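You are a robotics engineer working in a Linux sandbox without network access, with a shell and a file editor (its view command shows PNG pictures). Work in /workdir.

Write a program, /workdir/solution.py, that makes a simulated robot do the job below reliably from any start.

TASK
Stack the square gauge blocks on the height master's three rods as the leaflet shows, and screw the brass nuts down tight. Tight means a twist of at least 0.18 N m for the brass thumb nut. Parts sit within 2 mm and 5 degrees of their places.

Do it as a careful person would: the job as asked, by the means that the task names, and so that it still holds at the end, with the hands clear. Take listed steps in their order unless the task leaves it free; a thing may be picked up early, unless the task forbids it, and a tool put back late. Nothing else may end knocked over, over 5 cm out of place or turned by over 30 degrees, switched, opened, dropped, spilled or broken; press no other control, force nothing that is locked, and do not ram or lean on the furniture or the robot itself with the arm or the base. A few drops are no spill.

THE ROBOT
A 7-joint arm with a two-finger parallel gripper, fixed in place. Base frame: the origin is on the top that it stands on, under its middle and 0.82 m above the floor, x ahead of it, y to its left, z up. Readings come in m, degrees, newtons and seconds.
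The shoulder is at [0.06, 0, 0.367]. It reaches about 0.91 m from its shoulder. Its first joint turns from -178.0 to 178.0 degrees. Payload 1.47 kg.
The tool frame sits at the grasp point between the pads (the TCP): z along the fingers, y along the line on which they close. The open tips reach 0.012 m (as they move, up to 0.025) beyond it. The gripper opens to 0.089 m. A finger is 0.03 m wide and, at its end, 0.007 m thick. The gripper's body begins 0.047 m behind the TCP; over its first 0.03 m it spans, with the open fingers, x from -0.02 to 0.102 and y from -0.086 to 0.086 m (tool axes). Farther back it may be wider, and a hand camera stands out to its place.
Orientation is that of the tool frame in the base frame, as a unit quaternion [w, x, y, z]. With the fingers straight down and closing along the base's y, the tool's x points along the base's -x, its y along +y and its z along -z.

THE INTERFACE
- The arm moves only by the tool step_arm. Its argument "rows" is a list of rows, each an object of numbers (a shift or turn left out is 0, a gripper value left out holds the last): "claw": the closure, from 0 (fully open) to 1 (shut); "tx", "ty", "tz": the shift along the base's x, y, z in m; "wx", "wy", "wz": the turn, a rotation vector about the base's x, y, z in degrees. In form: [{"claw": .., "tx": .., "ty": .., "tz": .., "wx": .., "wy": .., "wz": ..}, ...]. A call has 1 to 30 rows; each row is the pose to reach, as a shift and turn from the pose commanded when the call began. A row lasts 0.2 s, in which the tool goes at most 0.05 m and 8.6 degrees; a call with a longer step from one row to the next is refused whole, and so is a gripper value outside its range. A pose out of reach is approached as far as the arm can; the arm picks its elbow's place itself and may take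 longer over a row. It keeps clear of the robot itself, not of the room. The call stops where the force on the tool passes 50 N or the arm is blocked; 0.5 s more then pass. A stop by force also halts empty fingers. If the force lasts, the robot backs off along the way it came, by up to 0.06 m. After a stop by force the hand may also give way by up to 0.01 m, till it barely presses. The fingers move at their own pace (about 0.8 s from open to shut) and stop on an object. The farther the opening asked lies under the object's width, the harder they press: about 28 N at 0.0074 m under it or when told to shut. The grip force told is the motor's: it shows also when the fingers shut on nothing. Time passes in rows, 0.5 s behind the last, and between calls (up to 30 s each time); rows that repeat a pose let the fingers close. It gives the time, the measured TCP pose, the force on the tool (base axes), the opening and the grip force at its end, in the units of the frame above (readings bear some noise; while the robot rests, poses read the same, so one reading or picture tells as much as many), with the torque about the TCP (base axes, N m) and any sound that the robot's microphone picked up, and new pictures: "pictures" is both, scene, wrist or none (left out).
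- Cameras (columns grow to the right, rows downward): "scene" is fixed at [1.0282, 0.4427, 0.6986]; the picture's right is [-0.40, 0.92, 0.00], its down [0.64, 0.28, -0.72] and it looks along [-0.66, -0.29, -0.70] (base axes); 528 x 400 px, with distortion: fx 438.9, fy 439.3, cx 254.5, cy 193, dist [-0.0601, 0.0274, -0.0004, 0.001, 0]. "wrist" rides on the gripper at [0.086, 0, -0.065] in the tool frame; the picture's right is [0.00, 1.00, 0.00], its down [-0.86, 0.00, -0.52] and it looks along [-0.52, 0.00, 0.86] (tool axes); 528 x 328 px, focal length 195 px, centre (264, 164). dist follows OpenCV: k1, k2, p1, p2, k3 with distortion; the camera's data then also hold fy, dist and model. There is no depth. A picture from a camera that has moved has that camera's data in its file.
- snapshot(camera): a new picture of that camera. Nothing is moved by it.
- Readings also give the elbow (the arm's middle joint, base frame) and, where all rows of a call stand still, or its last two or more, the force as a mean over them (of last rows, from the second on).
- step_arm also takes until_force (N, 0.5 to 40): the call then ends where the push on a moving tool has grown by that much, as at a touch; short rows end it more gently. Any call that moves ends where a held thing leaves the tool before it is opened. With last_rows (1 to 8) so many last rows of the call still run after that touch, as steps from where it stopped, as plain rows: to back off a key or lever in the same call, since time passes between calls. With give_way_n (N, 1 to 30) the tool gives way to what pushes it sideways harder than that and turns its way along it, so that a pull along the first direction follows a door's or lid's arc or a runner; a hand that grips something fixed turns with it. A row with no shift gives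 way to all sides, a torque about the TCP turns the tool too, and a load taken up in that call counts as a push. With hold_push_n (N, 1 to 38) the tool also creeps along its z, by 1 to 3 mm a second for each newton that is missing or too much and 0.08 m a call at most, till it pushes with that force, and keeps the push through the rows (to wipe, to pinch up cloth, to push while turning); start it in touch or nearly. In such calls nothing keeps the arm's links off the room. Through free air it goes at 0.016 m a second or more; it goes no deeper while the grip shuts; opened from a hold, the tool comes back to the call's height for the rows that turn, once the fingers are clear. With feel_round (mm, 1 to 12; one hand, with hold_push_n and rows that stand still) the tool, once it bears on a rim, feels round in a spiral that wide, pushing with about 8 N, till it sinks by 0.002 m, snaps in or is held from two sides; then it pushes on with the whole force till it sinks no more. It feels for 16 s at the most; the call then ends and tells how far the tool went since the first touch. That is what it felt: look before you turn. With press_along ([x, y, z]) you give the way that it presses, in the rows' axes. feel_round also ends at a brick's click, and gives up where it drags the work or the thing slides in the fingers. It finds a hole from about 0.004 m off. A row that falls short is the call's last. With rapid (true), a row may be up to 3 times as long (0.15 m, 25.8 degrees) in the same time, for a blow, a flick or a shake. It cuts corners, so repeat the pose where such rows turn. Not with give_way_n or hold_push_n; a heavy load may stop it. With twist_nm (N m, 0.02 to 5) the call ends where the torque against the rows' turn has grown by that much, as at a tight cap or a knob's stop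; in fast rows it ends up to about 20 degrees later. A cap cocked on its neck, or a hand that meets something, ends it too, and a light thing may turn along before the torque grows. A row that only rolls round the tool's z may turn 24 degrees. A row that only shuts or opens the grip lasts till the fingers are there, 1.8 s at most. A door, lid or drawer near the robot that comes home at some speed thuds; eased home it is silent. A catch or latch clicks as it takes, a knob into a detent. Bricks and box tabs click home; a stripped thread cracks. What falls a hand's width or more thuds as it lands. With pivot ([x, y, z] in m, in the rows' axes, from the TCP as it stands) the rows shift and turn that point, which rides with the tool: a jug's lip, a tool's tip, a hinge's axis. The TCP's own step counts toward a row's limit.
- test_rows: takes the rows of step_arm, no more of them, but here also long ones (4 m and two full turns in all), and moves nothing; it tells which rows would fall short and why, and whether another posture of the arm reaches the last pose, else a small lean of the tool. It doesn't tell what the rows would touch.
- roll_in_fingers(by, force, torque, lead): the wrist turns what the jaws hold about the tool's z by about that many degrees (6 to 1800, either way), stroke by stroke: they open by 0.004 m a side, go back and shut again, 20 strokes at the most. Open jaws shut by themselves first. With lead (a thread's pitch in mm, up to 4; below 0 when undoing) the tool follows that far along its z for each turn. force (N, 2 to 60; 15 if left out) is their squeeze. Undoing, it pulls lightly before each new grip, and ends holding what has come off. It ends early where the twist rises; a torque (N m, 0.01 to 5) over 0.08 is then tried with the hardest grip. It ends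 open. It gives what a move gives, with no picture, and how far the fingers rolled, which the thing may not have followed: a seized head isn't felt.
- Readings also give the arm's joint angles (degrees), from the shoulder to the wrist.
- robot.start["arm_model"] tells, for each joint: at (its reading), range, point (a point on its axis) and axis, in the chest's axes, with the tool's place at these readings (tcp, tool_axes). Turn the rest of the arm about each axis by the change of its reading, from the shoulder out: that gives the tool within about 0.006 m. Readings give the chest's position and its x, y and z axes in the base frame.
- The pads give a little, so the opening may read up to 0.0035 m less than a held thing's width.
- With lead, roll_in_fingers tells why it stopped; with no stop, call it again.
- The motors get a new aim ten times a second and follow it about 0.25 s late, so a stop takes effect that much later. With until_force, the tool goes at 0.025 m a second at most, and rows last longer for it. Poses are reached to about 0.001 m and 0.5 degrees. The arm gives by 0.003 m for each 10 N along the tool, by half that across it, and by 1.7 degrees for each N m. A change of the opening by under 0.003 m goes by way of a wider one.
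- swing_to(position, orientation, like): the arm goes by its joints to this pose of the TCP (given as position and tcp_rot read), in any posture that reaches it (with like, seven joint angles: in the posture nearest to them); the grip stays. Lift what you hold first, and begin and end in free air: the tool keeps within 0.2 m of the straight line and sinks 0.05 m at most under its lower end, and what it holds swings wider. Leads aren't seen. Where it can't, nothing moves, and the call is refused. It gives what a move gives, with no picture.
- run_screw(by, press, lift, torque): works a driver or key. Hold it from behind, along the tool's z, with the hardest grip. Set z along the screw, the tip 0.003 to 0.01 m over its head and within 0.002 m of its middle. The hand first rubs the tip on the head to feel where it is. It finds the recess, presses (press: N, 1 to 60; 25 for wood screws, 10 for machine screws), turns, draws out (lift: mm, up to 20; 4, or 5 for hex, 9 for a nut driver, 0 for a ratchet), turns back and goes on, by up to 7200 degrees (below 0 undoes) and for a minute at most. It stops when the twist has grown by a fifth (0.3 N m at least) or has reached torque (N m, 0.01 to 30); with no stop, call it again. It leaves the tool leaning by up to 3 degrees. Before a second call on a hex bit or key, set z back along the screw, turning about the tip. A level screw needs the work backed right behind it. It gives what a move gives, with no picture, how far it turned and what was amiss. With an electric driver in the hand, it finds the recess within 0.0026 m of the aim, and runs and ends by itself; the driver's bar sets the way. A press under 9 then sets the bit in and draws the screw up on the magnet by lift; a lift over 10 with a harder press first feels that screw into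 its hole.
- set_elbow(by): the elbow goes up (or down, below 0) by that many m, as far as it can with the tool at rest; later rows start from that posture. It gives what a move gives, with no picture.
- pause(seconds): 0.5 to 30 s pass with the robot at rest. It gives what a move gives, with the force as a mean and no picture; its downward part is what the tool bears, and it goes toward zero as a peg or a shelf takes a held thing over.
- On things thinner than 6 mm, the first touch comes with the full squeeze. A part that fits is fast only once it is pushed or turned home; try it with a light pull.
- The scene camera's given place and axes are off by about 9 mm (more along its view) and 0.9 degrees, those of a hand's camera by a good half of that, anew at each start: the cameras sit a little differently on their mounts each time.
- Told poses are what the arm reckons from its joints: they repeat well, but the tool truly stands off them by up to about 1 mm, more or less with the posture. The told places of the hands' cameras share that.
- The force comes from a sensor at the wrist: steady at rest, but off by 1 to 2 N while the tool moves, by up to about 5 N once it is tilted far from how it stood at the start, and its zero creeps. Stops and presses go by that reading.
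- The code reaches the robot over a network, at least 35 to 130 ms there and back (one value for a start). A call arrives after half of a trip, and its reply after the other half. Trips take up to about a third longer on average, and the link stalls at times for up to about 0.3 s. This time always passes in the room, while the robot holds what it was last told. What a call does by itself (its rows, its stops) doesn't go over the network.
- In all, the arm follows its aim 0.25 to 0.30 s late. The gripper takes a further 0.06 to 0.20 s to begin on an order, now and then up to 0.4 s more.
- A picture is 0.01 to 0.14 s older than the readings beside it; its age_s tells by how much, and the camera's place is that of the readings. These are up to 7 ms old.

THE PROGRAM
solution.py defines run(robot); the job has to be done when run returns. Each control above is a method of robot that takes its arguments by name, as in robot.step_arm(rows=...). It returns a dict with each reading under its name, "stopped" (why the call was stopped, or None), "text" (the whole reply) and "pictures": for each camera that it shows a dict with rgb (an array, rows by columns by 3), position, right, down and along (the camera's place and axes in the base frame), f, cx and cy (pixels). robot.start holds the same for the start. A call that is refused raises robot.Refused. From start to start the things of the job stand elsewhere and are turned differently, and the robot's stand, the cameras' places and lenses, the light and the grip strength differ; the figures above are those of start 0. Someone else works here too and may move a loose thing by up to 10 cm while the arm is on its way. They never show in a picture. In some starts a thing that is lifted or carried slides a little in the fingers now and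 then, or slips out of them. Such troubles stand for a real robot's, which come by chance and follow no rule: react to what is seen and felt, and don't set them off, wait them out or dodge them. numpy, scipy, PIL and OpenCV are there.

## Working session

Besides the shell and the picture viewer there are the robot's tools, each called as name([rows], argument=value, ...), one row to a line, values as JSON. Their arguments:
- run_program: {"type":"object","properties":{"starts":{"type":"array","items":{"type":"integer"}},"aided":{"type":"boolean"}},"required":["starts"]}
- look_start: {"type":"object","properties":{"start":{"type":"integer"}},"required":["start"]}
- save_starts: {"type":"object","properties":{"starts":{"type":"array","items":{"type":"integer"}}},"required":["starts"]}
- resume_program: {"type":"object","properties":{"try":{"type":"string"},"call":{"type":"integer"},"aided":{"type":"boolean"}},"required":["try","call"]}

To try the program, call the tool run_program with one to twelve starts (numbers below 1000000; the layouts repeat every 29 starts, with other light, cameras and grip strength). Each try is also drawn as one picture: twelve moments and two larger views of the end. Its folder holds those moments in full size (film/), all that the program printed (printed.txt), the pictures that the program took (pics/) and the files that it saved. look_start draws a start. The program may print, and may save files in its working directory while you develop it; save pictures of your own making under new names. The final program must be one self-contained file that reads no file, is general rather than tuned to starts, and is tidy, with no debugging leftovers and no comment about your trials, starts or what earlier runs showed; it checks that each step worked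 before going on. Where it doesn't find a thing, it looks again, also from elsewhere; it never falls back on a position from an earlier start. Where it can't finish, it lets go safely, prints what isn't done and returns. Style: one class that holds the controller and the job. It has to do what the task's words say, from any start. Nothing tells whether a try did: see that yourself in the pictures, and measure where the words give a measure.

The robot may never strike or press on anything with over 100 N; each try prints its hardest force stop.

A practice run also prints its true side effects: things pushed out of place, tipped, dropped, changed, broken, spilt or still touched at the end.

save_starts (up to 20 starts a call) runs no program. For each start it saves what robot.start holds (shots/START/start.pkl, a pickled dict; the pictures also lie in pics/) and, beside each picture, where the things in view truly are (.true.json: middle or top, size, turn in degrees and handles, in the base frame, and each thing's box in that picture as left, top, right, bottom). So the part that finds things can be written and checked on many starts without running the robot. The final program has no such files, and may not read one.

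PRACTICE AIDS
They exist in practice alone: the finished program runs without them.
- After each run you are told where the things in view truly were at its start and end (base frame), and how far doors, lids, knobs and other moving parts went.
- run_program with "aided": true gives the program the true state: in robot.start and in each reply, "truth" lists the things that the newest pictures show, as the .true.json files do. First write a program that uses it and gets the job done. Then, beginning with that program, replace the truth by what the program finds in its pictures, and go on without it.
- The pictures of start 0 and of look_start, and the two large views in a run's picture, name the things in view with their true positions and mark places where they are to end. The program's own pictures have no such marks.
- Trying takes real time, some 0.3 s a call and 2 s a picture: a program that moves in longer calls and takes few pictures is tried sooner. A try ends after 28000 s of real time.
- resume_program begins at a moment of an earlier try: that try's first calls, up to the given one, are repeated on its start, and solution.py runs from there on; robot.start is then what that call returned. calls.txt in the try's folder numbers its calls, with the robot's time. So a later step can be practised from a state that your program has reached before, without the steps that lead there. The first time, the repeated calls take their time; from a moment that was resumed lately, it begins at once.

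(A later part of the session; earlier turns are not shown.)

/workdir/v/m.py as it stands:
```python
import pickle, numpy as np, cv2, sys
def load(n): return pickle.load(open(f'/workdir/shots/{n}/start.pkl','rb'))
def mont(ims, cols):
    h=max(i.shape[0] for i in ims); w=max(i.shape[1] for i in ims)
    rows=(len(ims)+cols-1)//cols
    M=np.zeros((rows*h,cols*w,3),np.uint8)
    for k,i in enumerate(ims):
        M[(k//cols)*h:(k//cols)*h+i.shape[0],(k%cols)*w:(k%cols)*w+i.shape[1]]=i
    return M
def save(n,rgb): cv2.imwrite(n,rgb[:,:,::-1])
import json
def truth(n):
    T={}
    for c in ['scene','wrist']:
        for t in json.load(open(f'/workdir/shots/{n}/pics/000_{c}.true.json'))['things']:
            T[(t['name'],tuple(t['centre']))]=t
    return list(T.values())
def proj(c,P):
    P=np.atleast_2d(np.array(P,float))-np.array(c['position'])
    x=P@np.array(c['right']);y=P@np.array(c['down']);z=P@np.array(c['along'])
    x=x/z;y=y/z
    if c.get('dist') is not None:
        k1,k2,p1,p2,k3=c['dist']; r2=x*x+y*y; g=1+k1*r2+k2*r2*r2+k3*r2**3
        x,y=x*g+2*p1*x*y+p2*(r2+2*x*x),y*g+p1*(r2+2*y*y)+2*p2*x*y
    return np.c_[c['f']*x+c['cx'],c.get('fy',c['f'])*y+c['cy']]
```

```bash
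cd /workdir; sed -n 420,800p dev/sol.py
```

```text
                raise RuntimeError(f"the {self.name(nut)} does not come down on its stack")
            self.grip_nut(start)
            self.nudge(-UP * PITCH * stroke / 360, -stroke * UP, turn_pace=24, twist_nm=0.08)
            turned += max(self.turned_from(start), 10)
        nut.pose[2, 3] = nut.seat + nut.size[2] / 2
        self.leave_nut()

    def tighten(self, nut):
        """Twist the nut home.

        The pads slide on the nut at about the twist that is asked, and it then follows only slowly. So it is
        twisted for a time that depends on the grip force, and tried with the torque limit before the last stroke.
        """
        start, stroke = self.get_at(nut)
        spent, felt_tight = 0.0, False
        for _ in range(40):
            free = self.grip_nut(start)
            due = spent >= TIGHTENING_TIME * np.clip(FULL_SQUEEZE / self.squeeze, 1, 1.5) ** 3.2
            for _ in range(max(stroke // 60, 1)):
                start = shifted(start, self.ease(free))
                trial = due and not felt_tight
                self.nudge(turn=-min(stroke, 60) * UP, turn_pace=2, twist_nm=TIGHT + 0.02 if trial else 0.45)
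                felt_tight |= trial and bool(self.stopped)
                spent += min(stroke, 60) / 10
            if felt_tight and not trial or spent > 500:
                break
        self.leave_nut()
        if not felt_tight:
            print(f"The fingers slid on the {self.name(nut)} before it was felt to be tight.")

    def get_at(self, nut):
        """Bring the open fingers round a nut on its rod; gives the pose that a stroke starts from and its length."""
        at = np.r_[nut.pose[:2, 3], nut.seat + 0.004 + TIP]
        self.map_room(without=nut)
        first, stroke = self.free_stroke(at)
        start = hand(at, first, 0)
        self.set_gap(AJAR)
        access = self.access(start, 0.04 * UP)
        if not (access and self.approach(access) and self.glide(start, until_force=6)):
            raise RuntimeError(f"the hand cannot get at the {self.name(nut)}")
        return start, stroke

    def leave_nut(self):
        self.set_gap(AJAR)
        self.nudge(0.05 * UP)
        self.map_room()

    def free_stroke(self, at):
        """The heading to start from and the longest clockwise turn about `at` that keeps the hand clear."""
        headings = self.bearing(at) + np.arange(130, -131, -10)
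        clear = [self.clearance(hand(at, heading, 0), AJAR) > 0.002 for heading in headings]
        runs = [(j - i, -i) for i in range(len(clear)) for j in range(i, len(clear)) if all(clear[i:j + 1])]
        length, first = max(runs, default=(0, 0))
        if length < 4:
            raise RuntimeError("there is no room to turn the nut")
        return headings[-first], 10 * length

    def turned_from(self, start):
        """How far the hand has turned clockwise from a pose."""
        return 150 - wrap(heading_of(self.tool[:3, 0]) - heading_of(start[:3, 0]) + 150)

    def grip_nut(self, start):
        """Let go of the nut, turn back to the pose `start` and grip it anew; gives the force with the fingers free."""
        self.set_gap(AJAR)
        self.nudge(turn=self.turned_from(start) * UP, turn_pace=24)
        self.glide(start)
        free = self.force
        self.set_gap(0)
        if abs(self.gap - NUT_WIDTH) > 0.002:
            raise RuntimeError("the nut is not between the fingers")
        return free

    # ----------------------------------------------------------------- planning

    def solids(self):
        """Everything known to stand in the room, as boxes."""
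        solids = [box(frame((0.002, 0.04, 0.08)), (0.29, 0.36, 0.042), 0.004),
                  box(frame((*self.arm.points[0, :2], 0.27)), (0.11, 0.11, 0.34), 0.012)]
        if self.leaflet is not None:
            board = self.leaflet @ frame(roll=-LEAFLET_LEAN) @ frame(UP * LEAFLET_SIZE[2] / 2)
            solids.append(box(board, LEAFLET_SIZE, 0.007))
        if self.base is not None:
            solids.append(box(self.base @ frame(UP * BASE_SIZE[2] / 2), BASE_SIZE))
            solids += [box(self.rod_pose(rod, top / 2), (ROD_WIDTH, ROD_WIDTH, top), 0.001)
                       for rod, (_, top) in enumerate(RODS)]
        return solids + [part for part in self.parts if part.pose is not None]

    def map_room(self, without=None):
        """Renew the points that the hand keeps clear of, and the height below which the room is unknown."""
        self.cloud = np.vstack([np.insert(carry(solid.pose, shell(*solid.size)), 3, solid.margin, axis=1)
                                for solid in self.solids() if solid is not without])
        self.things = cKDTree(self.cloud[norm(self.cloud[:, :2] - self.arm.points[0, :2], axis=1) > 0.1, :3])
        self.floor = 0.27 if self.leaflet is None else 0.05 if self.table is None else 0.0

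    def clearance(self, pose, gap, load=None):
        """The least distance from the hand, and from what it carries, to anything in the room."""
        middles, halves = hand_boxes(round(gap, 3))
        least = (carry(pose, middles)[:, 2] - halves @ np.abs(pose[2, :3])).min() - self.floor
        if least < 0:
            return least
        local = carry(inv(pose), self.cloud[:, :3])
        near = (np.abs(local - (0.027, 0, -0.095)) < (0.125, 0.13, 0.2)).all(1)
        local, margins = local[near], self.cloud[near, 3]
        apart = norm(np.maximum(np.abs(local[:, None] - middles) - halves, 0), axis=2).min(1)
        if load:
            outside = np.maximum(np.abs(carry(inv(load.pose), local)) - load.part.size / 2, 0)
            apart = np.minimum(apart, norm(outside, axis=1))
        return (apart - margins).min(initial=min(least, 0.03))

    def access(self, pose, way_out, grip=None, gap=AJAR, load=None):
        """How the arm gets to `pose` along a straight line, and how awkward that is; None if it cannot."""
        hover = shifted(pose, way_out)
        if any(norm((hover - other)[:3, 3]) < 0.03 and norm(turn_between(hover, other)) < 8
               for other in self.unreachable):
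            return None
        room = []
        for share in np.linspace(0, 1, int(norm(way_out) / 0.012) + 2):
            room.append(self.clearance(shifted(pose, share * way_out), gap, load if share else None))
            if room[-1] < 0.002:
                return None
        joints = self.posture(hover)
        deep = None if joints is None else self.follow(joints, pose)
        if deep is None or np.abs(deep - joints).max() > 50 or not self.forearm_is_clear(deep):
            return None
        strain = (max(abs(deep[2]), abs(deep[4]) / 2) / 60) ** 2 + max(abs(joints[6]) - 135, 0) / 50 \
            + max(deep[3] - 160, 50 - deep[3], 0) / 20
        return Record(pose=pose, way_out=way_out, grip=grip, gap=gap, joints=joints,
                      cost=strain + 2 * np.mean(np.clip(1 - np.array(room) / 0.012, 0, 1) ** 2))

    def sides(self, pose, part):
        """The poses in which a part, turned about its hole, is as good as in this one."""
        return [pose @ frame(yaw=yaw) for yaw in range(0, 360, 30 if part.is_nut else 90)]

    def holds(self, part, tilts):
        """Ways to hold a part as it rests, best first: cost, and tool pose in the part's frame."""
        found, headings = [], [0, 90, 180, 270] if lying(part) else [0]
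        for heading in heading_of(part.pose[:3, 2 if lying(part) else 0]) + np.array(headings):
            level = inv(part.pose) @ frame(part.pose[:3, 3], heading)
            length, height = (round(extent(part, level[:3, axis]), 4) for axis in (0, 2))
            found += [(cost, level @ grip) for cost, grip in grips(length, height, part.is_nut and not lying(part), tilts)]
        return sorted(found, key=lambda entry: entry[0])

    def plan(self, part, goals, lift, tilts=TILTS + BACK_TILTS):
        """The best grip that takes a part from where it rests to one of `goals`, coming down by `lift`."""
        self.map_room(without=part)
        best = None
        for cost, grip in self.holds(part, tilts):
            if best and cost + 0.3 > best.cost:
                break
            load, gap = Record(part=part, pose=inv(grip)), max(AJAR, extent(part, grip[:3, 1]) + 0.01)
            ends = [goal @ grip for goal in goals if (goal @ grip)[2, 2] < -0.5 and abs((goal @ grip)[2, 1]) < 0.1]
            picks = [self.access(side @ grip, -0.07 * (side @ grip)[:3, 2], grip, gap, load)
                     for side in ([part.pose] if lying(part) else self.sides(part.pose, part)) if ends]
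            if not any(picks):
                continue
            places = [self.access(end, lift * UP, grip, gap) for end in ends]
            for pick, place in product(filter(None, picks), filter(None, places)):
                total = cost + pick.cost + place.cost + np.abs(pick.joints - place.joints).max() / 1000
                if best is None or total < best.cost:
                    best = Record(cost=total, pick=pick, place=place)
        self.map_room()
        return best

    def plan_onto_rod(self, part):
        top = RODS[part.rod][1]
        rest = top - THREAD_LEAD_IN if part.is_nut else part.seat
        goals = self.sides(self.rod_pose(part.rod, rest + part.size[2] / 2), part)
        return self.plan(part, goals, top + 0.03 - rest, TILTS)

    def plan_onto_table(self, part):
        """A move that stands a part up on a free place, or else one that lays it where it can be righted from."""
        self.map_room(without=part)
        places = [frame(spot, yaw) for spot in self.free_spots() for yaw in range(0, 360, 45)]
        laid = [place @ frame(UP * part.size[0] / 2, pitch=-90) for place in places
                if self.access(place @ hand((-0.01, 0, 0.03), 0, TILTS[-1]), 0.05 * UP)]
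        fall = 0 if standing(part) else max(0.018 - part.size[2], 0)  # the pads of a tilted hand overhang a thin part
        plan = self.plan(part, [shifted(place, UP * (part.size[2] / 2 + fall)) for place in places], 0.05)
        if plan or standing(part):
            return plan
        return self.plan(part, [side for pose in laid for side in self.sides(pose, part)], 0.05)

    def free_spots(self):
        """The places with the most room round them, on the part of the table that is known."""
        spots = level_grid(self.base[:3, 3], 0.3, 0.01).reshape(-1, 3)
        spots = spots[self.table.find_simplex(spots[:, :2]) >= 0]
        room, chosen = cKDTree(self.cloud[:, :2]).query(spots[:, :2])[0], []
        while len(chosen) < 5 and room.max() > 0.032:
            chosen.append(spots[room.argmax()])
            room[norm(spots - chosen[-1], axis=1) < 0.06] = 0
        return chosen

    # ----------------------------------------------------------------- seeing

    def survey(self):
        """Find the base, the leaflet and the parts, and learn how the hand camera really sits."""
        self.nudge(UP * max(0.35 - self.tool[2, 3], 0))
        views = self.find_base()
        bearing = self.bearing(self.base[:3, 3])
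        for swing, reach, heading, tilt in ((22, 0.45, 90, 31), (10, 0.58, 30, 31), (20, 0.3, -60, 15)):
            views += self.look(self.polar(bearing + swing, reach), bearing + heading, tilt, 0.42)
        self.align_on_base(views)
        self.find_leaflet(views)
        views += self.look_round_base()
        self.fit_mount(views)
        for gate in (0.02, 0.01, 0.005, 0.003):
            self.adjust(self.find_holes(views, gate)[:10], calibrate=True)
        self.fit_base(views)
        self.orient_base(views)
        self.find_leaflet(views)
        self.take_stock(views, calibrate=True)
        self.fit_base(views)
        self.orient_base(views)
        known = [part.pose[:3, 3] for part in self.parts if part.pose is not None]
        self.table = Delaunay(np.vstack([carry(self.base, CORNERS * BASE_SIZE / 2), *known])[:, :2])
        self.map_room()

    def fit_mount(self, views):
        """Split the offset of the camera's told place from the tool's into what turns with the hand and the rest."""
        offsets = np.linalg.lstsq(np.vstack([np.c_[view.tool[:3, :3], np.eye(3)] for view in views]),
                                  np.ravel([(view.told - view.tool @ self.mount)[:3, 3] for view in views]), 0.1)[0]
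        self.mount, self.bias = shifted(self.mount, offsets[:3]), offsets[3:]

    def polar(self, bearing, reach):
        return carry(frame(self.arm.points[0] * (1, 1, 0), bearing), np.array([reach, 0, 0.02]))

    def look_round_base(self):
        middle = carry(self.base, BASE_SIZE[2] * UP)
        return [view for heading, tilt, distance in ((-145, 10, 0.25), (-85, 0, 0.24), (-30, 12, 0.27),
                                                     (30, 0, 0.24), (85, 12, 0.27), (145, 5, 0.25))
                for view in self.look(middle, self.bearing(middle) + heading, tilt, distance)]

    def viewpoint(self, target, heading, tilt, distance):
        """A reachable tool pose, and its joints, from which the camera faces `target`; None if there is none."""
        for extra in (0, 0.03, 0.06, 0.1, 0.15):
            camera = hand(target, heading, tilt) @ self.mount
            camera[:3, 3] = target - camera[:3, 2] * (distance + extra)
            pose = camera @ inv(self.mount)
            if self.clearance(pose, OPEN) >= 0.028:
                joints = self.posture(pose)
                if joints is not None and joints[3] < 168:
                    return pose, joints
        return None

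    def look(self, target, heading, tilt, distance):
        """Go and look at `target`; gives a list that holds the view, or none if the arm cannot get there."""
        self.set_gap(OPEN)
        viewpoint = self.viewpoint(target, heading, tilt, distance)
        return [self.snap()] if viewpoint and self.travel(*viewpoint) else []

    def snap(self):
        picture = self.robot.snapshot(camera="wrist")["pictures"]["wrist"]
        view = Record(told=camera_pose(picture), tool=shifted(self.tool, -self.bias),
                      focal=picture["f"], rgb=picture["rgb"].astype(np.float32),
                      centre=np.array([picture["cx"], picture["cy"]]) - 0.5, dots=None)
        view.grey = cv2.GaussianBlur(view.rgb.mean(2), (5, 5), 0.6)
        view.fingers = np.zeros_like(view.grey)
        for middle, half in zip(*hand_boxes(round(self.gap, 3))):
            corners = middle + CORNERS * (half + 0.003)
            if corners[:, 2].max() > -0.05:
                corners[:, 2] = np.maximum(corners[:, 2], -0.06)
                outline = cv2.convexHull(self.pixels(view, carry(self.tool, corners)).astype(np.int32))
                cv2.fillConvexPoly(view.fingers, outline, np.nan)
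        return view

    def eye(self, view):
        return carry(view.told, self.lens[:3, 3])

    def pixels(self, view, points):
        local = carry(inv(view.told @ self.lens), points)
        return local[..., :2] / np.maximum(local[..., 2:], 1e-3) * view.focal + view.centre

    def at_height(self, view, pixels, height):
        """Where the lines of sight through these pixels reach that height."""
        camera = view.told @ self.lens
        rays = np.insert((pixels - view.centre) / view.focal, 2, 1, axis=-1) @ camera[:3, :3].T
        return camera[:3, 3] + rays * (height - camera[2, 3]) / rays[..., 2:]

    def sample(self, view, image, points):
        """The image's values at these points of the room, NaN where they are out of view."""
        return read(image + view.fingers, self.pixels(view, points))

    def in_sight(self, view, points):
        """Whether the view shows level faces at these points, steeply enough and with nothing large before them."""
        eye = self.eye(view)
        shown = np.isfinite(self.sample(view, view.grey, points))
        shown &= eye[2] - points[:, 2] > 0.57 * norm(eye - points, axis=1)
        for solid in self.solids():
            if solid.size.max() > 0.2:
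                shown &= ~hides(box(solid.pose, solid.size + (0.016, 0.016, 0.004)), eye, points)
        return shown

    def find_base(self):
        """Look down from high up, first where the scene camera points, till a dark bar of the base's size shows."""
        scene = camera_pose(self.robot.start["pictures"]["scene"])
        aim = self.bearing(scene[:3, 3] - scene[:3, 2] * scene[2, 3] / scene[2, 2])
        for swing in (0, -50, 50, -100, 100):
            middle = self.polar(aim + swing, 0.43)
            views = [view for heading in (-90, 0, 90) for view in self.look(middle, aim + swing + heading, 25, 0.42)]
            score, pose = self.match_base(views, middle, 0.3, range(0, 180, 4)) if views else (0, None)
            if score > 0.5:
                self.base = pose
                return views
        raise RuntimeError("the height master's base is not to be seen")

    def match_base(self, views, middle, reach, yaws):
        """How well, and at which pose, a dark bar with a light surround fits the views."""
        step, rim = 0.003, 44
        grid = level_grid((*middle[:2], BASE_SIZE[2]), reach + rim * step, step)
        plan = np.nanmedian([np.log(self.sample(view, view.grey, grid) / np.percentile(view.grey, 80) + 0.05)
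                             for view in views], axis=0)
        plan = cv2.morphologyEx(np.nan_to_num(plan, nan=-0.7).astype(np.float32), cv2.MORPH_OPEN, np.ones((6, 6)))
        half, inner, found = BASE_SIZE[:2] / 2, np.s_[rim:-rim, rim:-rim], []
        for yaw in yaws:
            local = carry(frame(yaw=-yaw), level_grid((0, 0, 0), rim * step, step))[..., :2]
            within = np.abs(local) < half - 0.002
            zones = [within.all(2)] + [(np.abs(side * local[..., axis] - half[axis] - 0.01) < 0.008)
                                       & within[..., 1 - axis] for axis, side in product((0, 1), (-1, 1))]
            inside, *around = (cv2.filter2D(plan, -1, zone / zone.sum())[inner] for zone in zones)
            score = (np.min(around, axis=0) + np.mean(around, axis=0)) / 2 - inside
            found.append((score.max(), yaw, *grid[inner].reshape(-1, 3)[score.argmax(), :2]))
        score, yaw, x, y = max(found)
        return score, frame((x, y, 0), yaw)

    def align_on_base(self, views):
        """Take out most of the camera's mounting error, so that the views agree on where the base is."""
        ends = np.array([(-0.08, 0, BASE_SIZE[2]), (0.08, 0, BASE_SIZE[2])])
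        marks = [Record(at=at, seen=[]) for at in carry(self.base, ends)]
        yaws = heading_of(self.base[:3, 0]) + np.arange(-5, 6)
        for view in views:
            score, pose = self.match_base([view], self.base[:3, 3], 0.04, yaws)
            for mark, at in zip(marks, carry(pose, ends)):
                if score > 0.5:
                    mark.seen.append((view, self.pixels(view, at)))
        self.adjust(marks, calibrate=True, noise=1.5)
        self.base = self.match_base(views, self.base[:3, 3], 0.04, yaws)[1]

    def fit_outline(self, views, solid, stages, dark=False):
        """Shift and turn a box till the rim of its top lies on edges in the views; gives strength and pose."""
        pose, half = solid.pose, solid.size / 2
        normals = np.array([(1, 0, 0), (-1, 0, 0), (0, 1, 0), (0, -1, 0)])
        rim = (normals[:, None] + np.linspace(-0.8, 0.8, 16 if dark else 7)[:, None] * np.cross(normals, UP)[:, None]
               + UP) * half
        probes = rim[:, :, None] + np.array([-0.0011, 0.0011, 0.006, 0.011][:4 if dark else 2])[:, None] \
            * normals[:, None, None]
        for shift, turn in stages:
            shifts = np.linspace(-shift, shift, 9 if shift else 1)
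            poses = [pose @ frame(yaw=yaw) for yaw in np.linspace(-turn, turn, 9 if shift else 31)]
            poses = np.array([shifted(turned, pose[:3, :2] @ by) for turned in poses for by in product(shifts, shifts)])
            points = np.einsum("pij,snkj->psnki", poses[:, :3, :3], probes) + poses[:, None, None, None, :3, 3]
            score, total = np.zeros(len(poses)), 1e-9
            for view in views:
                eye = carry(inv(pose), self.eye(view)) - half * UP
                values = self.sample(view, view.grey, points)
                rise = values[..., 1] - values[..., 0]
                use = np.isfinite(values).all((0, 3))
                if dark:
                    use &= (normals @ eye < np.abs(normals) @ half - 0.1 * eye[2])[:, None]
                    rise = np.where(values[..., 2:].min(3) > values[..., 0] + rise / 2, np.maximum(rise, 0), 0)
                else:
                    rise = np.abs(np.nanmean(rise, axis=2, keepdims=True))
                weight = use / norm(eye) ** 2
                score += np.nansum(weight * np.sqrt(rise), axis=(1, 2))
                total += weight.sum()
            pose = poses[score.argmax()]
        return score.max() / total, pose

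    def base_outline(self, views, pose, stages):
        """Fit the base to its outline from this pose on; gives the outline's contrast and the new pose."""
        lift = frame(UP * (BASE_SIZE[2] / 2 - 0.001))
        contrast, pose = self.fit_outline(views, box(pose @ lift, BASE_SIZE), stages, dark=True)
        return contrast, pose @ inv(lift)

    def fit_base(self, views):
        rough = self.match_base(views, self.base[:3, 3], 0.02, heading_of(self.base[:3, 0]) + np.arange(-4, 5))[1]
        stages = ((0.008, 3), (0.003, 1.2), (0.0012, 0.5), (0.0004, 0.16))
        self.base_contrast, self.base = self.base_outline(views, rough, stages)
        self.map_room()

    def orient_base(self, views):
        """Point the base's x axis toward the tall rod: the lettering then runs along its -y side."""
        strip = np.array(list(product(np.arange(-0.09, 0.09, 0.001), np.arange(0.016, 0.031, 0.001), BASE_SIZE[2:])))
```

```bash
cd /workdir; sed -n 800,1250p dev/sol.py
```

```text
        strip = np.array(list(product(np.arange(-0.09, 0.09, 0.001), np.arange(0.016, 0.031, 0.001), BASE_SIZE[2:])))
        right, left = (np.nanmedian([np.nanstd(self.sample(view, view.grey, carry(self.base, strip * (1, side, 1))))
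                                     for view in views]) for side in (-1, 1))
        if left > right:
            self.base = self.base @ frame(yaw=180)
        self.map_room()

    def base_shows(self, view):
        """Whether the view shows the base where it is thought to be."""
        return self.base_outline([view], self.base, ((0.002, 0.8),))[0] > 0.45 * self.base_contrast

    def refind_base(self):
        """Measure anew where the base stands, with all that is on it."""
        before, views = self.base, self.look_round_base()
        yaws = heading_of(before[:3, 0]) + np.arange(-45, 46, 3)
        score, self.base = self.match_base(views, before[:3, 3], 0.12, yaws) if views else (0, before)
        if score < 0.3:
            raise RuntimeError("the height master's base is no longer to be seen")
        self.fit_base(views)
        self.rod_shifts[:] = 0
        for part in self.parts:
            if part.on_rod:
                part.pose = self.base @ inv(before) @ part.pose
        self.map_room()

    def find_leaflet(self, views):
        """Place the leaning leaflet by the brass nuts that are printed on it."""
        step, lean = 0.005, frame(roll=-LEAFLET_LEAN)
        grid = level_grid(self.base[:3, 3], 0.65, step)
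        spots = carry(lean, np.insert(PRINTED_NUTS, 1, 0, axis=1))
        tints = [np.minimum(view.rgb[..., 0], 1.3 * view.rgb[..., 1]) - view.rgb[..., 2] for view in views]
        tints = [cv2.GaussianBlur(np.clip(tint - 20, 0, 50), (0, 0), 1.5) for tint in tints]
        layers = [np.sqrt(np.nan_to_num(np.nanmedian([self.sample(view, tint, grid + spot * UP)
                                                      for view, tint in zip(views, tints)], axis=0))) for spot in spots]
        found = []
        for yaw in range(360):
            score = np.mean([cv2.warpAffine(layer, np.array([[1, 0, -x], [0, 1, -y]]), layer.shape)
                             for layer, (x, y, _) in zip(layers, carry(frame(yaw=yaw), spots) / step)], axis=0)
            found.append((score.max(), yaw, *grid.reshape(-1, 3)[score.argmax(), :2]))
        score, yaw, x, y = max(found)
        if score < 3.5:
            raise RuntimeError("the leaflet is not to be seen")
        self.leaflet = frame((x, y, 0), yaw)
        self.map_room()

    def dark_dots(self, view, middle, reach):
        """Hole-sized dark dots on the level plane about `middle`: their pixels and how marked they are."""
        grid = level_grid(middle, reach + 0.012, 0.001)
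        plan = read(view.grey, self.pixels(view, grid)) + 10
        soft = np.exp(cv2.GaussianBlur(np.log(plan), (7, 7), 1.3))
        ring = np.min([np.roll(soft, by, (0, 1)) for by in
                       ((8, 0), (-8, 0), (0, 8), (0, -8), (6, 6), (6, -6), (-6, 6), (-6, -6))], axis=0)
        depth = np.nan_to_num(np.log(ring / soft))
        peaks = np.argwhere(((depth > 0.06) & (depth == maximum_filter(depth, 11)))[8:-8, 8:-8]) + 8
        dots = np.zeros((len(peaks), 3))
        for dot, (row, col) in zip(dots, peaks):
            near = np.s_[row - 6:row + 7, col - 6:col + 7]
            weight = np.nan_to_num(np.maximum(0.6 * ring[row, col] + 0.4 * soft[row, col] - plan[near], 0)) + 1e-9
            dot[:] = np.average(grid[near].reshape(-1, 3), axis=0, weights=weight.ravel())
        return self.pixels(view, dots), depth[tuple(peaks.T)]

    def find_holes(self, views, gate):
        """Places at the heights of the parts' tops on which dark dots of several views agree, surest first."""
        for view in views:
            if view.dots is None:
                eye = self.eye(view)
                view.dots, view.marked = self.dark_dots(view, (*eye[:2], 0.022), min(1.4 * eye[2], 0.45))
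        views = [view for view in views if len(view.dots)]
        seeds = [np.zeros((0, 3))]
        for view, height in product(views, np.arange(0.009, 0.052, max(0.0025, gate / 2))):
            points = self.at_height(view, view.dots, height)
            seeds.append(points[self.in_sight(view, points)])
        seeds = np.vstack(seeds)
        support, chances, nearest = np.zeros(len(seeds)), np.ones(len(seeds)), []
        for view in views:
            coarseness = norm(seeds - self.eye(view), axis=1) / view.focal
            miss, index = cKDTree(view.dots).query(self.pixels(view, seeds))
            miss *= coarseness / (gate + coarseness / 2)
            weight = self.in_sight(view, seeds) * np.minimum(0.0013 / coarseness, 1)
            support += weight * np.maximum(1 - miss ** 2, 0) * np.minimum(view.marked[index] / 0.2, 1)
            chances += weight
            nearest.append(np.where((miss < 1) & (weight > 0), index, -1))
        score, nearest, holes = support / chances, np.transpose(nearest), []
        while score.max(initial=0) > 0.25:
            best = score.argmax()
            seen = [(view, view.dots[index]) for view, index in zip(views, nearest[best]) if index >= 0]
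            if len(seen) > 1:
                holes.append(Record(at=seeds[best], score=score[best], seen=seen))
            score[((nearest == nearest[best]) & (nearest >= 0)).sum(1) > 0.4 * (nearest >= 0).sum(1)] = 0
            score[norm(seeds[:, :2] - seeds[best, :2], axis=1) < 0.02] = 0
        return holes

    def adjust(self, marks, calibrate=False, noise=0.4):
        """Move the marks, and the camera on its mount if asked, till the marks fall where they were seen."""
        spread = np.array([0.004, 0.004, 0.008, 0.5, 0.5, 0.5])
        sightings = {}
        for index, mark in enumerate(marks):
            for view, pixel in mark.seen:
                sightings.setdefault(id(view), []).append((view, index, pixel))
        groups = [(group[0][0], [entry[1] for entry in group], np.array([entry[2] for entry in group]))
                  for group in sightings.values()]

        def misfit(values):
            if calibrate:
                self.lens = frame(values[:3] * spread[:3], *values[3:6] * spread[3:])
            points = values[6:].reshape(-1, 3) / 1000
            return np.concatenate([values[:6] * noise] + [(self.pixels(view, points[indices]) - pixels).ravel()
                                                          for view, indices, pixels in groups])

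        lens = np.r_[self.lens[:3, 3], Rotation.from_matrix(self.lens[:3, :3]).as_euler("ZYX", degrees=True)]
        values = np.r_[lens / spread, np.ravel([mark.at for mark in marks]) * 1000]
        values = least_squares(misfit, values, loss="soft_l1", f_scale=noise, max_nfev=25).x
        misfit(values)
        for mark, at in zip(marks, values[6:].reshape(-1, 3) / 1000):
            mark.at = at

    def well_seen(self, at, views):
        """Whether these views show a place closely, and from sides far enough apart to tell its height."""
        rays = np.array([self.eye(view) - at for view in views if self.in_sight(view, at[None])[0]]).reshape(-1, 3)
        if (norm(rays, axis=1) < 0.33).sum() < 2 or len(rays) < 3:
            return False
        slopes, weights = rays[:, :2] / rays[:, 2:], (0.2 / norm(rays, axis=1)) ** 2
        return weights @ norm(slopes - np.average(slopes, axis=0, weights=weights), axis=1) ** 2 > 0.2

    def inspect(self, at, views, distance=0.21):
        """Add views of a place, each from a side that is still missing, till it is well seen."""
        if self.well_seen(at, views):
            return
        sides = [(self.bearing(at) + heading, tilt) for heading in range(-135, 181, 45) for tilt in (5, 31, 50)]
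        sides = [(side, viewpoint[0]) for side in sides if (viewpoint := self.viewpoint(at, *side, distance))]
        for _ in range(min(5, len(sides))):
            rays = [self.eye(view) - at for view in views if self.in_sight(view, at[None])[0]]
            rays = np.array([ray / norm(ray) for ray in rays if norm(ray) < 0.33]).reshape(-1, 3)
            worth = [norm(rays + (pose @ self.mount)[:3, 2], axis=1).min(initial=0.6)
                     - norm(turn_between(self.tool, pose)) / 900 - 2 * (pose @ self.mount)[2, 3] for _, pose in sides]
            views += self.look(at, *sides.pop(int(np.argmax(worth)))[0], distance)
            if self.well_seen(at, views):
                return

    def appearance(self, hole):
        """The tone of a top against the table round it, and its yellowness, in the views with the least glint."""
        circle = np.array([carry(frame(yaw=yaw), np.array([1.0, 0, 0])) for yaw in range(0, 360, 15)])
        looks = []
        for view, _ in hole.seen:
            red, green, blue = np.nanmedian(read(view.rgb, self.pixels(view, hole.at + 0.0085 * circle)), axis=0)
            around = np.vstack([hole.at * (1, 1, 0) + radius * circle for radius in (0.04, 0.06)])
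            table = np.nanpercentile(self.sample(view, view.grey, around), 70)
            looks.append(((red + green + blue) / 3 / table, (red - blue) / (red + 1)))
        tones, yellows = np.transpose(looks)
        return np.nanpercentile(tones, 25), np.nanpercentile(yellows, 75)

    def take_stock(self, views, calibrate=False):
        """Look closely at every hole that the views hint at, and tell the parts apart by height and colour."""
        loose = [part for part in self.parts if not part.on_rod]
        for hole in self.find_holes(views, 0.003):
            known = any(part.pose is not None and norm(part.pose[:2, 3] - hole.at[:2]) < 0.005 for part in loose)
            if hole.score > 0.35 and not known:
                self.inspect(hole.at, views)
        holes = [hole for hole in self.find_holes(views, 0.002) if hole.score > 0.4 and len(hole.seen) > 2]
        self.adjust(holes, calibrate)
        for part in loose:
            if part.pose is not None:
                same = [hole for hole in holes if norm(part.pose[:2, 3] - hole.at[:2]) < 0.005]
                holes = [hole for hole in holes if not any(hole is other for other in same)]
                if not same and self.well_seen(carry(part.pose, UP * part.size[2] / 2), views):
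                    self.lose(part)
        missing = [part for part in loose if part.pose is None]
        misfit = np.zeros((len(holes), len(missing)))
        for row, hole in zip(misfit, holes):
            tone, yellow = hole.looks = self.appearance(hole)
            row[:] = [((hole.at[2] - part.size[2] / 2 - part.bore) / 0.0012) ** 2 + (np.log(tone / LOOKS[part.kind][0]) / 0.2) ** 2
                      + ((yellow - LOOKS[part.kind][1]) / 0.2) ** 2 + (1 - hole.score) * 5 for part in missing]
        for row, column in zip(*linear_sum_assignment(np.minimum(np.nan_to_num(misfit, nan=15), 15))):
            if misfit[row, column] < 15:
                hole, part = holes[row], missing[column]
                part.pose = frame((*hole.at[:2], part.size[2] / 2))
                part.hole, part.misfit = hole, misfit[row, column]
                self.fit_yaw(part, [view for view, _ in hole.seen])
        self.map_room()

    def match_number(self, views, block, middle, reach):
        """How well, and in which pose, the views show the block on its side, by the number that is then on top."""
        step = 0.0005
        grid, pattern = level_grid((*middle[:2], BLOCK_WIDTH), reach + 0.01, step), printed_number(block, step)
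        plan = np.log(np.nanmedian([self.sample(view, view.grey, grid) for view in views], axis=0) + 30)
        taken = cKDTree(self.cloud[:, :2]).query(grid[::4, ::4, :2], distance_upper_bound=0.005)[0] < 1
        free = np.isfinite(plan) & ~taken.repeat(4, 0).repeat(4, 1)[:len(grid), :len(grid)]
        plan, free = np.nan_to_num(plan - np.nanmean(plan)), cv2.erode(free.astype(np.float32), np.ones((9, 9)))
        size, window, found = plan.shape, pattern.shape[::-1], []
        for yaw in range(0, 360, 5):
            turn = cv2.getRotationMatrix2D((np.array(size) - 1) / 2, yaw, 1)
            turned = cv2.warpAffine(plan, turn, size)
            spread = cv2.blur(turned ** 2, window) - cv2.blur(turned, window) ** 2
            score = cv2.filter2D(turned, -1, pattern) / np.sqrt(spread + 0.03 ** 2) * cv2.warpAffine(free, turn, size)
            row, column = np.unravel_index(score.argmax(), size)
            found.append((score.max(), yaw, *grid[0, 0, :2] + step * cv2.invertAffineTransform(turn) @ (column, row, 1)))
        score, yaw, x, y = max(found)
        return score, frame((x, y, BLOCK_WIDTH / 2), yaw, roll=-90)

    def find_toppled(self, block, views, middle):
        """Look for a block that lies on its side near `middle`; gives whether it is found."""
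        score, pose = self.match_number(views, block, middle, 0.15)
        if score < 0.52:
            return False
        at = np.r_[pose[:2, 3], BLOCK_WIDTH]
        close = []
        self.inspect(at, close, 0.16)
        score, pose = self.match_number(close or views, block, at, 0.008)
        if score < 0.6:
            return False
        level = box(pose @ frame(roll=90), block.size[[0, 2, 1]])
        block.pose = self.fit_outline(close or views, level, ((0.0016, 10), (0.0005, 2.5)))[1] @ frame(roll=-90)
        self.map_room()
        return True

    def fit_yaw(self, part, views):
        if not part.is_nut:
            part.pose = self.fit_outline(views, part, ((0, 45), (0, 4)))[1]

    def search(self, part):
        """Look for a part with fresh eyes: round where it was last, then over the whole table."""
        middle = carry(self.base, 0.02 * UP)
        bearing, reach = self.bearing(middle), norm(middle[:2] - self.arm.points[0, :2])
        places = [] if part.last_seen is None else [np.r_[part.last_seen[:2], 0.02]]
        places += [self.polar(bearing + swing, far) for swing, far in
                   ((0, reach), (0, 0.25), (0, 0.65), (20, 0.5), (-18, 0.5), (35, 0.25), (-35, 0.25), (15, 0.7))]
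        for place in places:
            views = []
            self.inspect(place, views)
            if views and (part.is_nut or not self.find_toppled(part, views, place)):
                self.take_stock(views)
            if part.pose is not None:
                return
        raise RuntimeError(f"the {self.name(part)} is not to be found")

    def hole_near(self, view, expected, reach):
        """The pixel of the most marked dark dot within `reach` of where a hole is expected, or None."""
        dots, marked = self.dark_dots(view, expected, reach)
        return dots[marked.argmax()] if marked.max(initial=0) > 0.12 else None

    def look_again(self, part):
        """Check from close by that a part still lies where it was, and renew its pose."""
        view = self.snap()
        bore = carry(part.pose, UP * part.bore)
        pixel = self.hole_near(view, bore, 0.002)
        if pixel is None:
            self.lose(part)
            return False
        part.pose = shifted(part.pose, self.at_height(view, pixel, bore[2]) - bore)
        self.fit_yaw(part, [view])
        return True

    def held_hole(self, view, reach):
        """How far from its reckoned place the held part's hole shows, on the plane of its top and in its frame."""
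        pose = view.told @ inv(self.mount) @ self.held.pose @ frame(UP * self.held.part.bore)
        pixel = self.hole_near(view, pose[:3, 3], reach)
        return np.zeros(3) if pixel is None else carry(inv(pose), self.at_height(view, pixel, pose[2, 3]))

    # ----------------------------------------------------------------- the arm

    def note(self, reply):
        self.reply, self.stopped = reply, reply["stopped"]
        self.tool = frame(reply["position"] + self.bias)
        self.tool[:3, :3] = Rotation.from_quat(np.roll(reply["tcp_rot"], -1)).as_matrix()
        self.joints, self.gap = np.array(reply["joint angles"]), reply["finger_gap"]
        self.force, self.squeeze = np.array(reply["wrist_force"]), reply["finger_force"]

    def moved(self, reply):
        """Take in a move's reply; gives whether the move ran through with its load."""
        self.note(reply)
        if self.held and self.gap < self.held.width - 0.003:
            self.held.part.last_seen, self.held = self.held_pose()[:3, 3], None
            return False
        return not self.stopped

    def step(self, rows, **guards):
        return self.moved(self.robot.step_arm(rows=[dict(row, claw=self.claw) for row in rows], **guards))

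    def set_gap(self, gap):
        claw = float(np.clip(1 - gap / OPEN, 0, 1))
        if claw != self.claw:
            self.claw = claw
            self.step([{}])

    def nudge(self, shift=(0, 0, 0), turn=(0, 0, 0), pace=0.04, turn_pace=8, **guards):
        """Move in a straight line by this shift and turn; gives whether the move ran through."""
        count = int(np.ceil(max(norm(shift) / pace, norm(turn) / turn_pace, 1)))
        return self.step([dict(zip(("tx", "ty", "tz", "wx", "wy", "wz"), (np.r_[shift, turn] * row / count).tolist()))
                          for row in range(1, count + 1)], **guards)

    def glide(self, pose, **guards):
        """Move in a straight line to a pose; gives whether the tool got there."""
        through = self.nudge((pose - self.tool)[:3, 3], turn_between(self.tool, pose), **guards)
        return through and norm((pose - self.tool)[:3, 3]) < 0.004

    def approach(self, access):
        hover = shifted(access.pose, access.way_out)
        loaded = self.held is not None
        if self.travel(hover, access.joints):
            return True
        if loaded == (self.held is not None):
            self.unreachable.append(hover)
        return False

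    def travel(self, pose, joints):
        """Swing to a pose, rising first, and coming down and leaning over last, as far as it takes to stay clear."""
        origin, origin_joints, risen = self.tool, self.joints, 0
        leans = [0, tilt_of(pose) - 20] if tilt_of(pose) > 30 else [0]
        for rise, drop, lean in sorted(product(HOPS, HOPS, leans), key=lambda way: way[0] + way[1] + way[2] / 1000):
            up, over = shifted(origin, rise * UP), shifted(pose, drop * UP) @ frame(pitch=-lean)
            start, end = self.follow(origin_joints, up) if rise else origin_joints, self.follow(joints, over)
            if rise < risen or start is None or end is None or not self.swing_is_clear(start, end):
                continue
            if lean and not self.swing_is_clear(end, joints):
                continue
            if rise > risen and not self.glide(up):
                return False
            risen, quaternion = rise, np.roll(Rotation.from_matrix(over[:3, :3]).as_quat(), 1)
            try:
                reply = self.robot.swing_to(position=(over[:3, 3] - self.bias).tolist(),
                                            orientation=quaternion.tolist(), like=end.tolist())
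            except self.robot.Refused:
                continue
            arrived = self.moved(reply) and (not (drop or lean) or self.glide(pose))
            return arrived and norm((self.tool - pose)[:3, 3]) < 0.005
        return False

    def swing_is_clear(self, start, end):
        way = np.linspace(start, end, int(np.clip(np.abs(end - start).max() / 3, 12, 60)))
        poses = np.array([self.chain(joints)[0] for joints in way])
        if poses[:, 2, 3].min() < poses[[0, -1], 2, 3].min() - 0.045 or not all(map(self.forearm_is_clear, way[1:])):
            return False
        room = [self.clearance(pose, self.gap, self.held) for pose in poses]
        return min(room) >= min(0.022, room[0] - 0.002, room[-1] - 0.002) and min(room) > 0.004

    def forearm_is_clear(self, joints):
        points = self.chain(joints)[1]
        line = np.linspace(points[3], points[5], 16)
        return line[:, 2].min() > FOREARM_ROOM and self.things.query(line)[0].min() > FOREARM_ROOM

    def bearing(self, point):
        return heading_of(point[:2] - self.arm.points[0, :2])

    def chain(self, joints):
        """The tool's pose at these joint angles, and each joint's place and axis."""
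        turns = Rotation.from_rotvec(self.arm.axes * (joints - self.arm.at)[:, None], degrees=True).as_matrix()
        pose, link, points, axes = np.eye(4), np.eye(4), [], []
        for turn, point, axis in zip(turns, self.arm.points, self.arm.axes):
            points.append(carry(pose, point))
            axes.append(pose[:3, :3] @ axis)
            link[:3, :3], link[:3, 3] = turn, point - turn @ point
            pose = pose @ link
        return pose @ self.arm.tool, np.array(points), np.array(axes)

    def jacobian(self, joints, pose):
        """How the tool answers to the joints, and how far it is from `pose`."""
        tool, points, axes = self.chain(joints)
        error = np.r_[(pose - tool)[:3, 3], 0.3 * np.radians(turn_between(tool, pose))]
        return np.c_[np.cross(axes, tool[:3, 3] - points), 0.3 * axes].T, error

    def posture(self, pose):
        """Joint angles for a tool pose, with the elbow up and room left in every joint; None if there are none."""
        bearing = self.bearing(pose[:3, 3])
        low, high = self.arm.limits + np.outer((1, -1), (8, 8, 8, 8, 8, 8, 15))
        joints = np.clip([bearing, 20, 0, 110, 0, 50, wrap(bearing - heading_of(pose[:3, 1]) - 90)], low, high)
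        for _ in range(25):
            jacobian, error = self.jacobian(joints, pose)
            if norm(error) < 3e-4:
                return joints
            ease = np.array([1, 1, 0.1, 1, 0.4, 1, 1])
            for _ in range(2):
                step = ease * (jacobian.T @ np.linalg.solve(jacobian * ease @ jacobian.T + 1e-4 * np.eye(6), error))
                ease = ease * ~((joints <= low) & (step < 0) | (joints >= high) & (step > 0))
            step = np.degrees(step)
            joints = np.clip(joints + step * min(1, 20 / np.abs(step).max()), low, high)
        return None

    def follow(self, joints, pose):
        """The joint angles that a straight move to `pose` leads to; None if a joint comes to its end on the way."""
        for _ in range(15):
            jacobian, error = self.jacobian(joints, pose)
            if norm(error) < 3e-4:
                return joints
            step = np.degrees(jacobian.T @ np.linalg.solve(jacobian @ jacobian.T + 1e-5 * np.eye(6), error))
            joints = joints + step * min(1, 8 / np.abs(step).max())
            if (np.abs(joints - self.arm.limits.mean(0)) > np.ptp(self.arm.limits, axis=0) / 2 - 3).any():
                break
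        return None


def run(robot):
    with warnings.catch_warnings():
        warnings.simplefilter("ignore", RuntimeWarning)
        HeightMasterJob(robot).run()
```

```bash
cd /workdir; cat dev/trace.py; cat mk.sh; cat v/L.py; cat v/t14.py; cat v/t19.py; ls runs | tail -15; ls runs/023_start7
```

```text
# ---------------- dev tracing
import sys as _sys, pickle as _pickle, traceback as _tb, time as _time
class _Proxy:
    def __init__(s, robot):
        s.r = robot; s.start = robot.start; s.Refused = robot.Refused; s.log = []; s.job = None; s.t = 0
    def __getattr__(s, name):
        def call(**kw):
            f = _sys._getframe(1); stack = []; part = None
            while f:
                if 'self' in f.f_locals and isinstance(f.f_locals['self'], HeightMasterJob):
                    stack.append(f.f_code.co_name)
                    if f.f_code.co_name == 'run' and 'part' in f.f_locals:
                        part = [p is f.f_locals['part'] for p in s.job.parts].index(True)
                f = f.f_back
            e = dict(call=name, kw=kw, stack=stack[::-1], part=part)
            j = s.job
            if j is not None:
                e['held'] = None if not j.held else j.held.pose.copy()
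                e['tool0'] = j.tool.copy()
                if name == 'snapshot':
                    e['lens'] = j.lens.copy(); e['base'] = j.base; e['leaflet'] = j.leaflet; e['gap'] = j.gap
                    e['parts'] = [None if p.pose is None else p.pose.copy() for p in j.parts]
            s.log.append(e)
            try:
                r = getattr(s.r, name)(**kw)
            except s.Refused as x:
                e['refused'] = str(x); raise
            e['reply'] = dict(r); s.t = r.get('time', s.t)
            return r
        return call
    def say(s, *a):
        s.log.append(dict(call='say', text=' '.join(map(str, a)), t=s.t))

def _traced(name, proxy):
    f = getattr(HeightMasterJob, name)
    def g(self, *a, **k):
        try:
            r = f(self, *a, **k)
        except Exception as x:
            proxy.say(name, 'raised', repr(x)); raise
        proxy.say(name, '->', r if isinstance(r, (bool, float, int, np.bool_, np.ndarray, type(None))) else '..')
        return r
    setattr(HeightMasterJob, name, g)

def run(robot):
    warnings.simplefilter("ignore", RuntimeWarning); np.set_printoptions(precision=4, suppress=True, linewidth=200)
    p = _Proxy(robot)
    for n in TRACED:
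        if hasattr(HeightMasterJob, n): _traced(n, p)
    j = p.job = HeightMasterJob(p)
    try:
        PREPARE(j)
        j.run()
    except Exception:
        print(_tb.format_exc()[-900:])
    print('t', p.t, 'calls', sum(e['call'] != 'say' for e in p.log), 'cpu', round(_time.process_time()))
    _pickle.dump(dict(log=p.log, start=robot.start, base=j.base, lens=j.lens), open('log.pkl', 'wb'))

TRACED = 'survey search pick_up put_on_rod put_down start_on_rod slide_down run_down tighten look_again held_hole approach square_up base_shows refind_base find_toppled'.split()
def PREPARE(j): pass
#!/bin/bash
cd /workdir; cat dev/sol.py dev/trace.py "$@" > solution.py; python -m py_compile solution.py && echo ok
import sys,pickle,numpy as np; sys.path.insert(0,'/workdir/dev'); sys.path.insert(0,'/workdir/v')
np.set_printoptions(precision=4,suppress=True,linewidth=220)
def log(name): return pickle.load(open(f'/workdir/runs/{name}/log.pkl','rb'))
def show(D,a=0,b=10**9,part=None):
    k=0
    for e in D['log']:
        if e['call']=='say':
            if a<=k<=b and (part is None or last==part): print('      #',e['text'])
            continue
        k+=1; last=e['part']
        if not a<=k<=b or (part is not None and e['part']!=part): continue
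        r=e.get('reply',{}); kw=e['kw']
        s=f"{k} p{e['part']} {'/'.join(x[:9] for x in e['stack'][2:] if x not in('step','nudge','<lambda>'))} "
        if 'rows' in kw:
            w=kw['rows'][-1]; s+=f"[{len(kw['rows'])}] "+','.join(f"{x}={v*(1000 if x[0]=='t' else 1):.1f}" for x,v in w.items() if abs(v*(1000 if x[0]=='t' else 1))>.25 and x!='claw')+' '+','.join(f'{x}={v}' for x,v in kw.items() if x!='rows')
        else: s+=e['call']
        if 'position' in r and e['call']!='snapshot': s+=f" | t{r['time']:.0f} {(np.array(r['position'])*1000).round(1).tolist()} F{np.round(r['wrist_force'],1).tolist()} Mz{r['moment'][2]:.2f} g{r['finger_gap']*1000:.1f} {(r['stopped'] or '')[:60]}"
        if 'refused' in e: s+=' REFUSED '+e['refused'][:80]
        print(s)
if __name__=='__main__':
    show(log(sys.argv[1]),*map(int,sys.argv[2:]))
from L import *
from m import *
D=log(sys.argv[1]); L=[e for e in D['log'] if e['call']!='say']
ims=[]
for k in map(int,sys.argv[3:]):
    e=L[k-1]; T=e['reply'].get('truth',[])
    print(k,[(t['name'],np.round(t['centre'],4).tolist(),t['yaw'],np.round(t['size'],3).tolist()) for t in T if sys.argv[2] in t['name']])
    if e['call']=='snapshot':
        im=e['reply']['pictures']['wrist']['rgb'].copy(); cv2.putText(im,str(k),(5,20),0,.6,(255,0,0),2); ims.append(im)
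save('a.png',mont(ims,2))
from L import *
import glob,collections
for f in sorted(glob.glob(f'/workdir/runs/{sys.argv[1]}_start*/log.pkl')):
    name=f.split('/')[-2]; D=log(name); k=0; prev=None; out=[]
    for e in D['log']:
        if e['call']!='say':
            k+=1
            if 'refused' in e: out.append(f"{k}:REF {e['refused'][:60]}")
            r=e.get('reply',{})
            if 'out of reach' in r.get('text',''): out.append(f"{k}:reach")
            if r.get('stopped') and 'pick_up' in e['stack']: out.append(f"{k}:stop")
        elif 'False' in e['text'] and not e['text'].startswith('pick_up'): out.append(f"{k}:{e['text'][:8]}")
    print(name,' '.join(out))
022_start3
022_start7
022_start8
023_start12
023_start13
023_start14
023_start15
023_start16
023_start17
023_start18
023_start19
023_start20
023_start4
023_start6
023_start7
calls.txt
film
film.png
log.pkl
pics
printed.txt
solution.py
```

```bash
cd /workdir; python v/t19.py 023 | cut -c1-220 | head -120
```

```text
023_start12 327:base_sho 327:put_on_r
023_start13 67:find_top 93:REF it found no way there; nothing moved 94:REF it found no way there; nothing moved 96:REF it found no way there; nothing moved 97:REF it found no way there; nothing moved 98:REF it found no w
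023_start14 50:REF it found no way there; nothing moved
023_start15 159:square_u 160:put_on_r 173:find_top 195:find_top 204:find_top 212:find_top 223:find_top 232:find_top 244:find_top 256:find_top 265:find_top
023_start16 
023_start17 54:find_top 81:find_top 106:find_top
023_start18 231:start_on 232:put_on_r 375:start_on 376:put_on_r
023_start19 100:find_top
023_start20 180:REF it found no way there; nothing moved
023_start4 
023_start6 
023_start7 152:square_u 153:put_on_r 166:find_top 177:find_top 191:find_top 202:find_top 208:find_top 215:find_top 230:find_top 240:find_top 250:find_top
```

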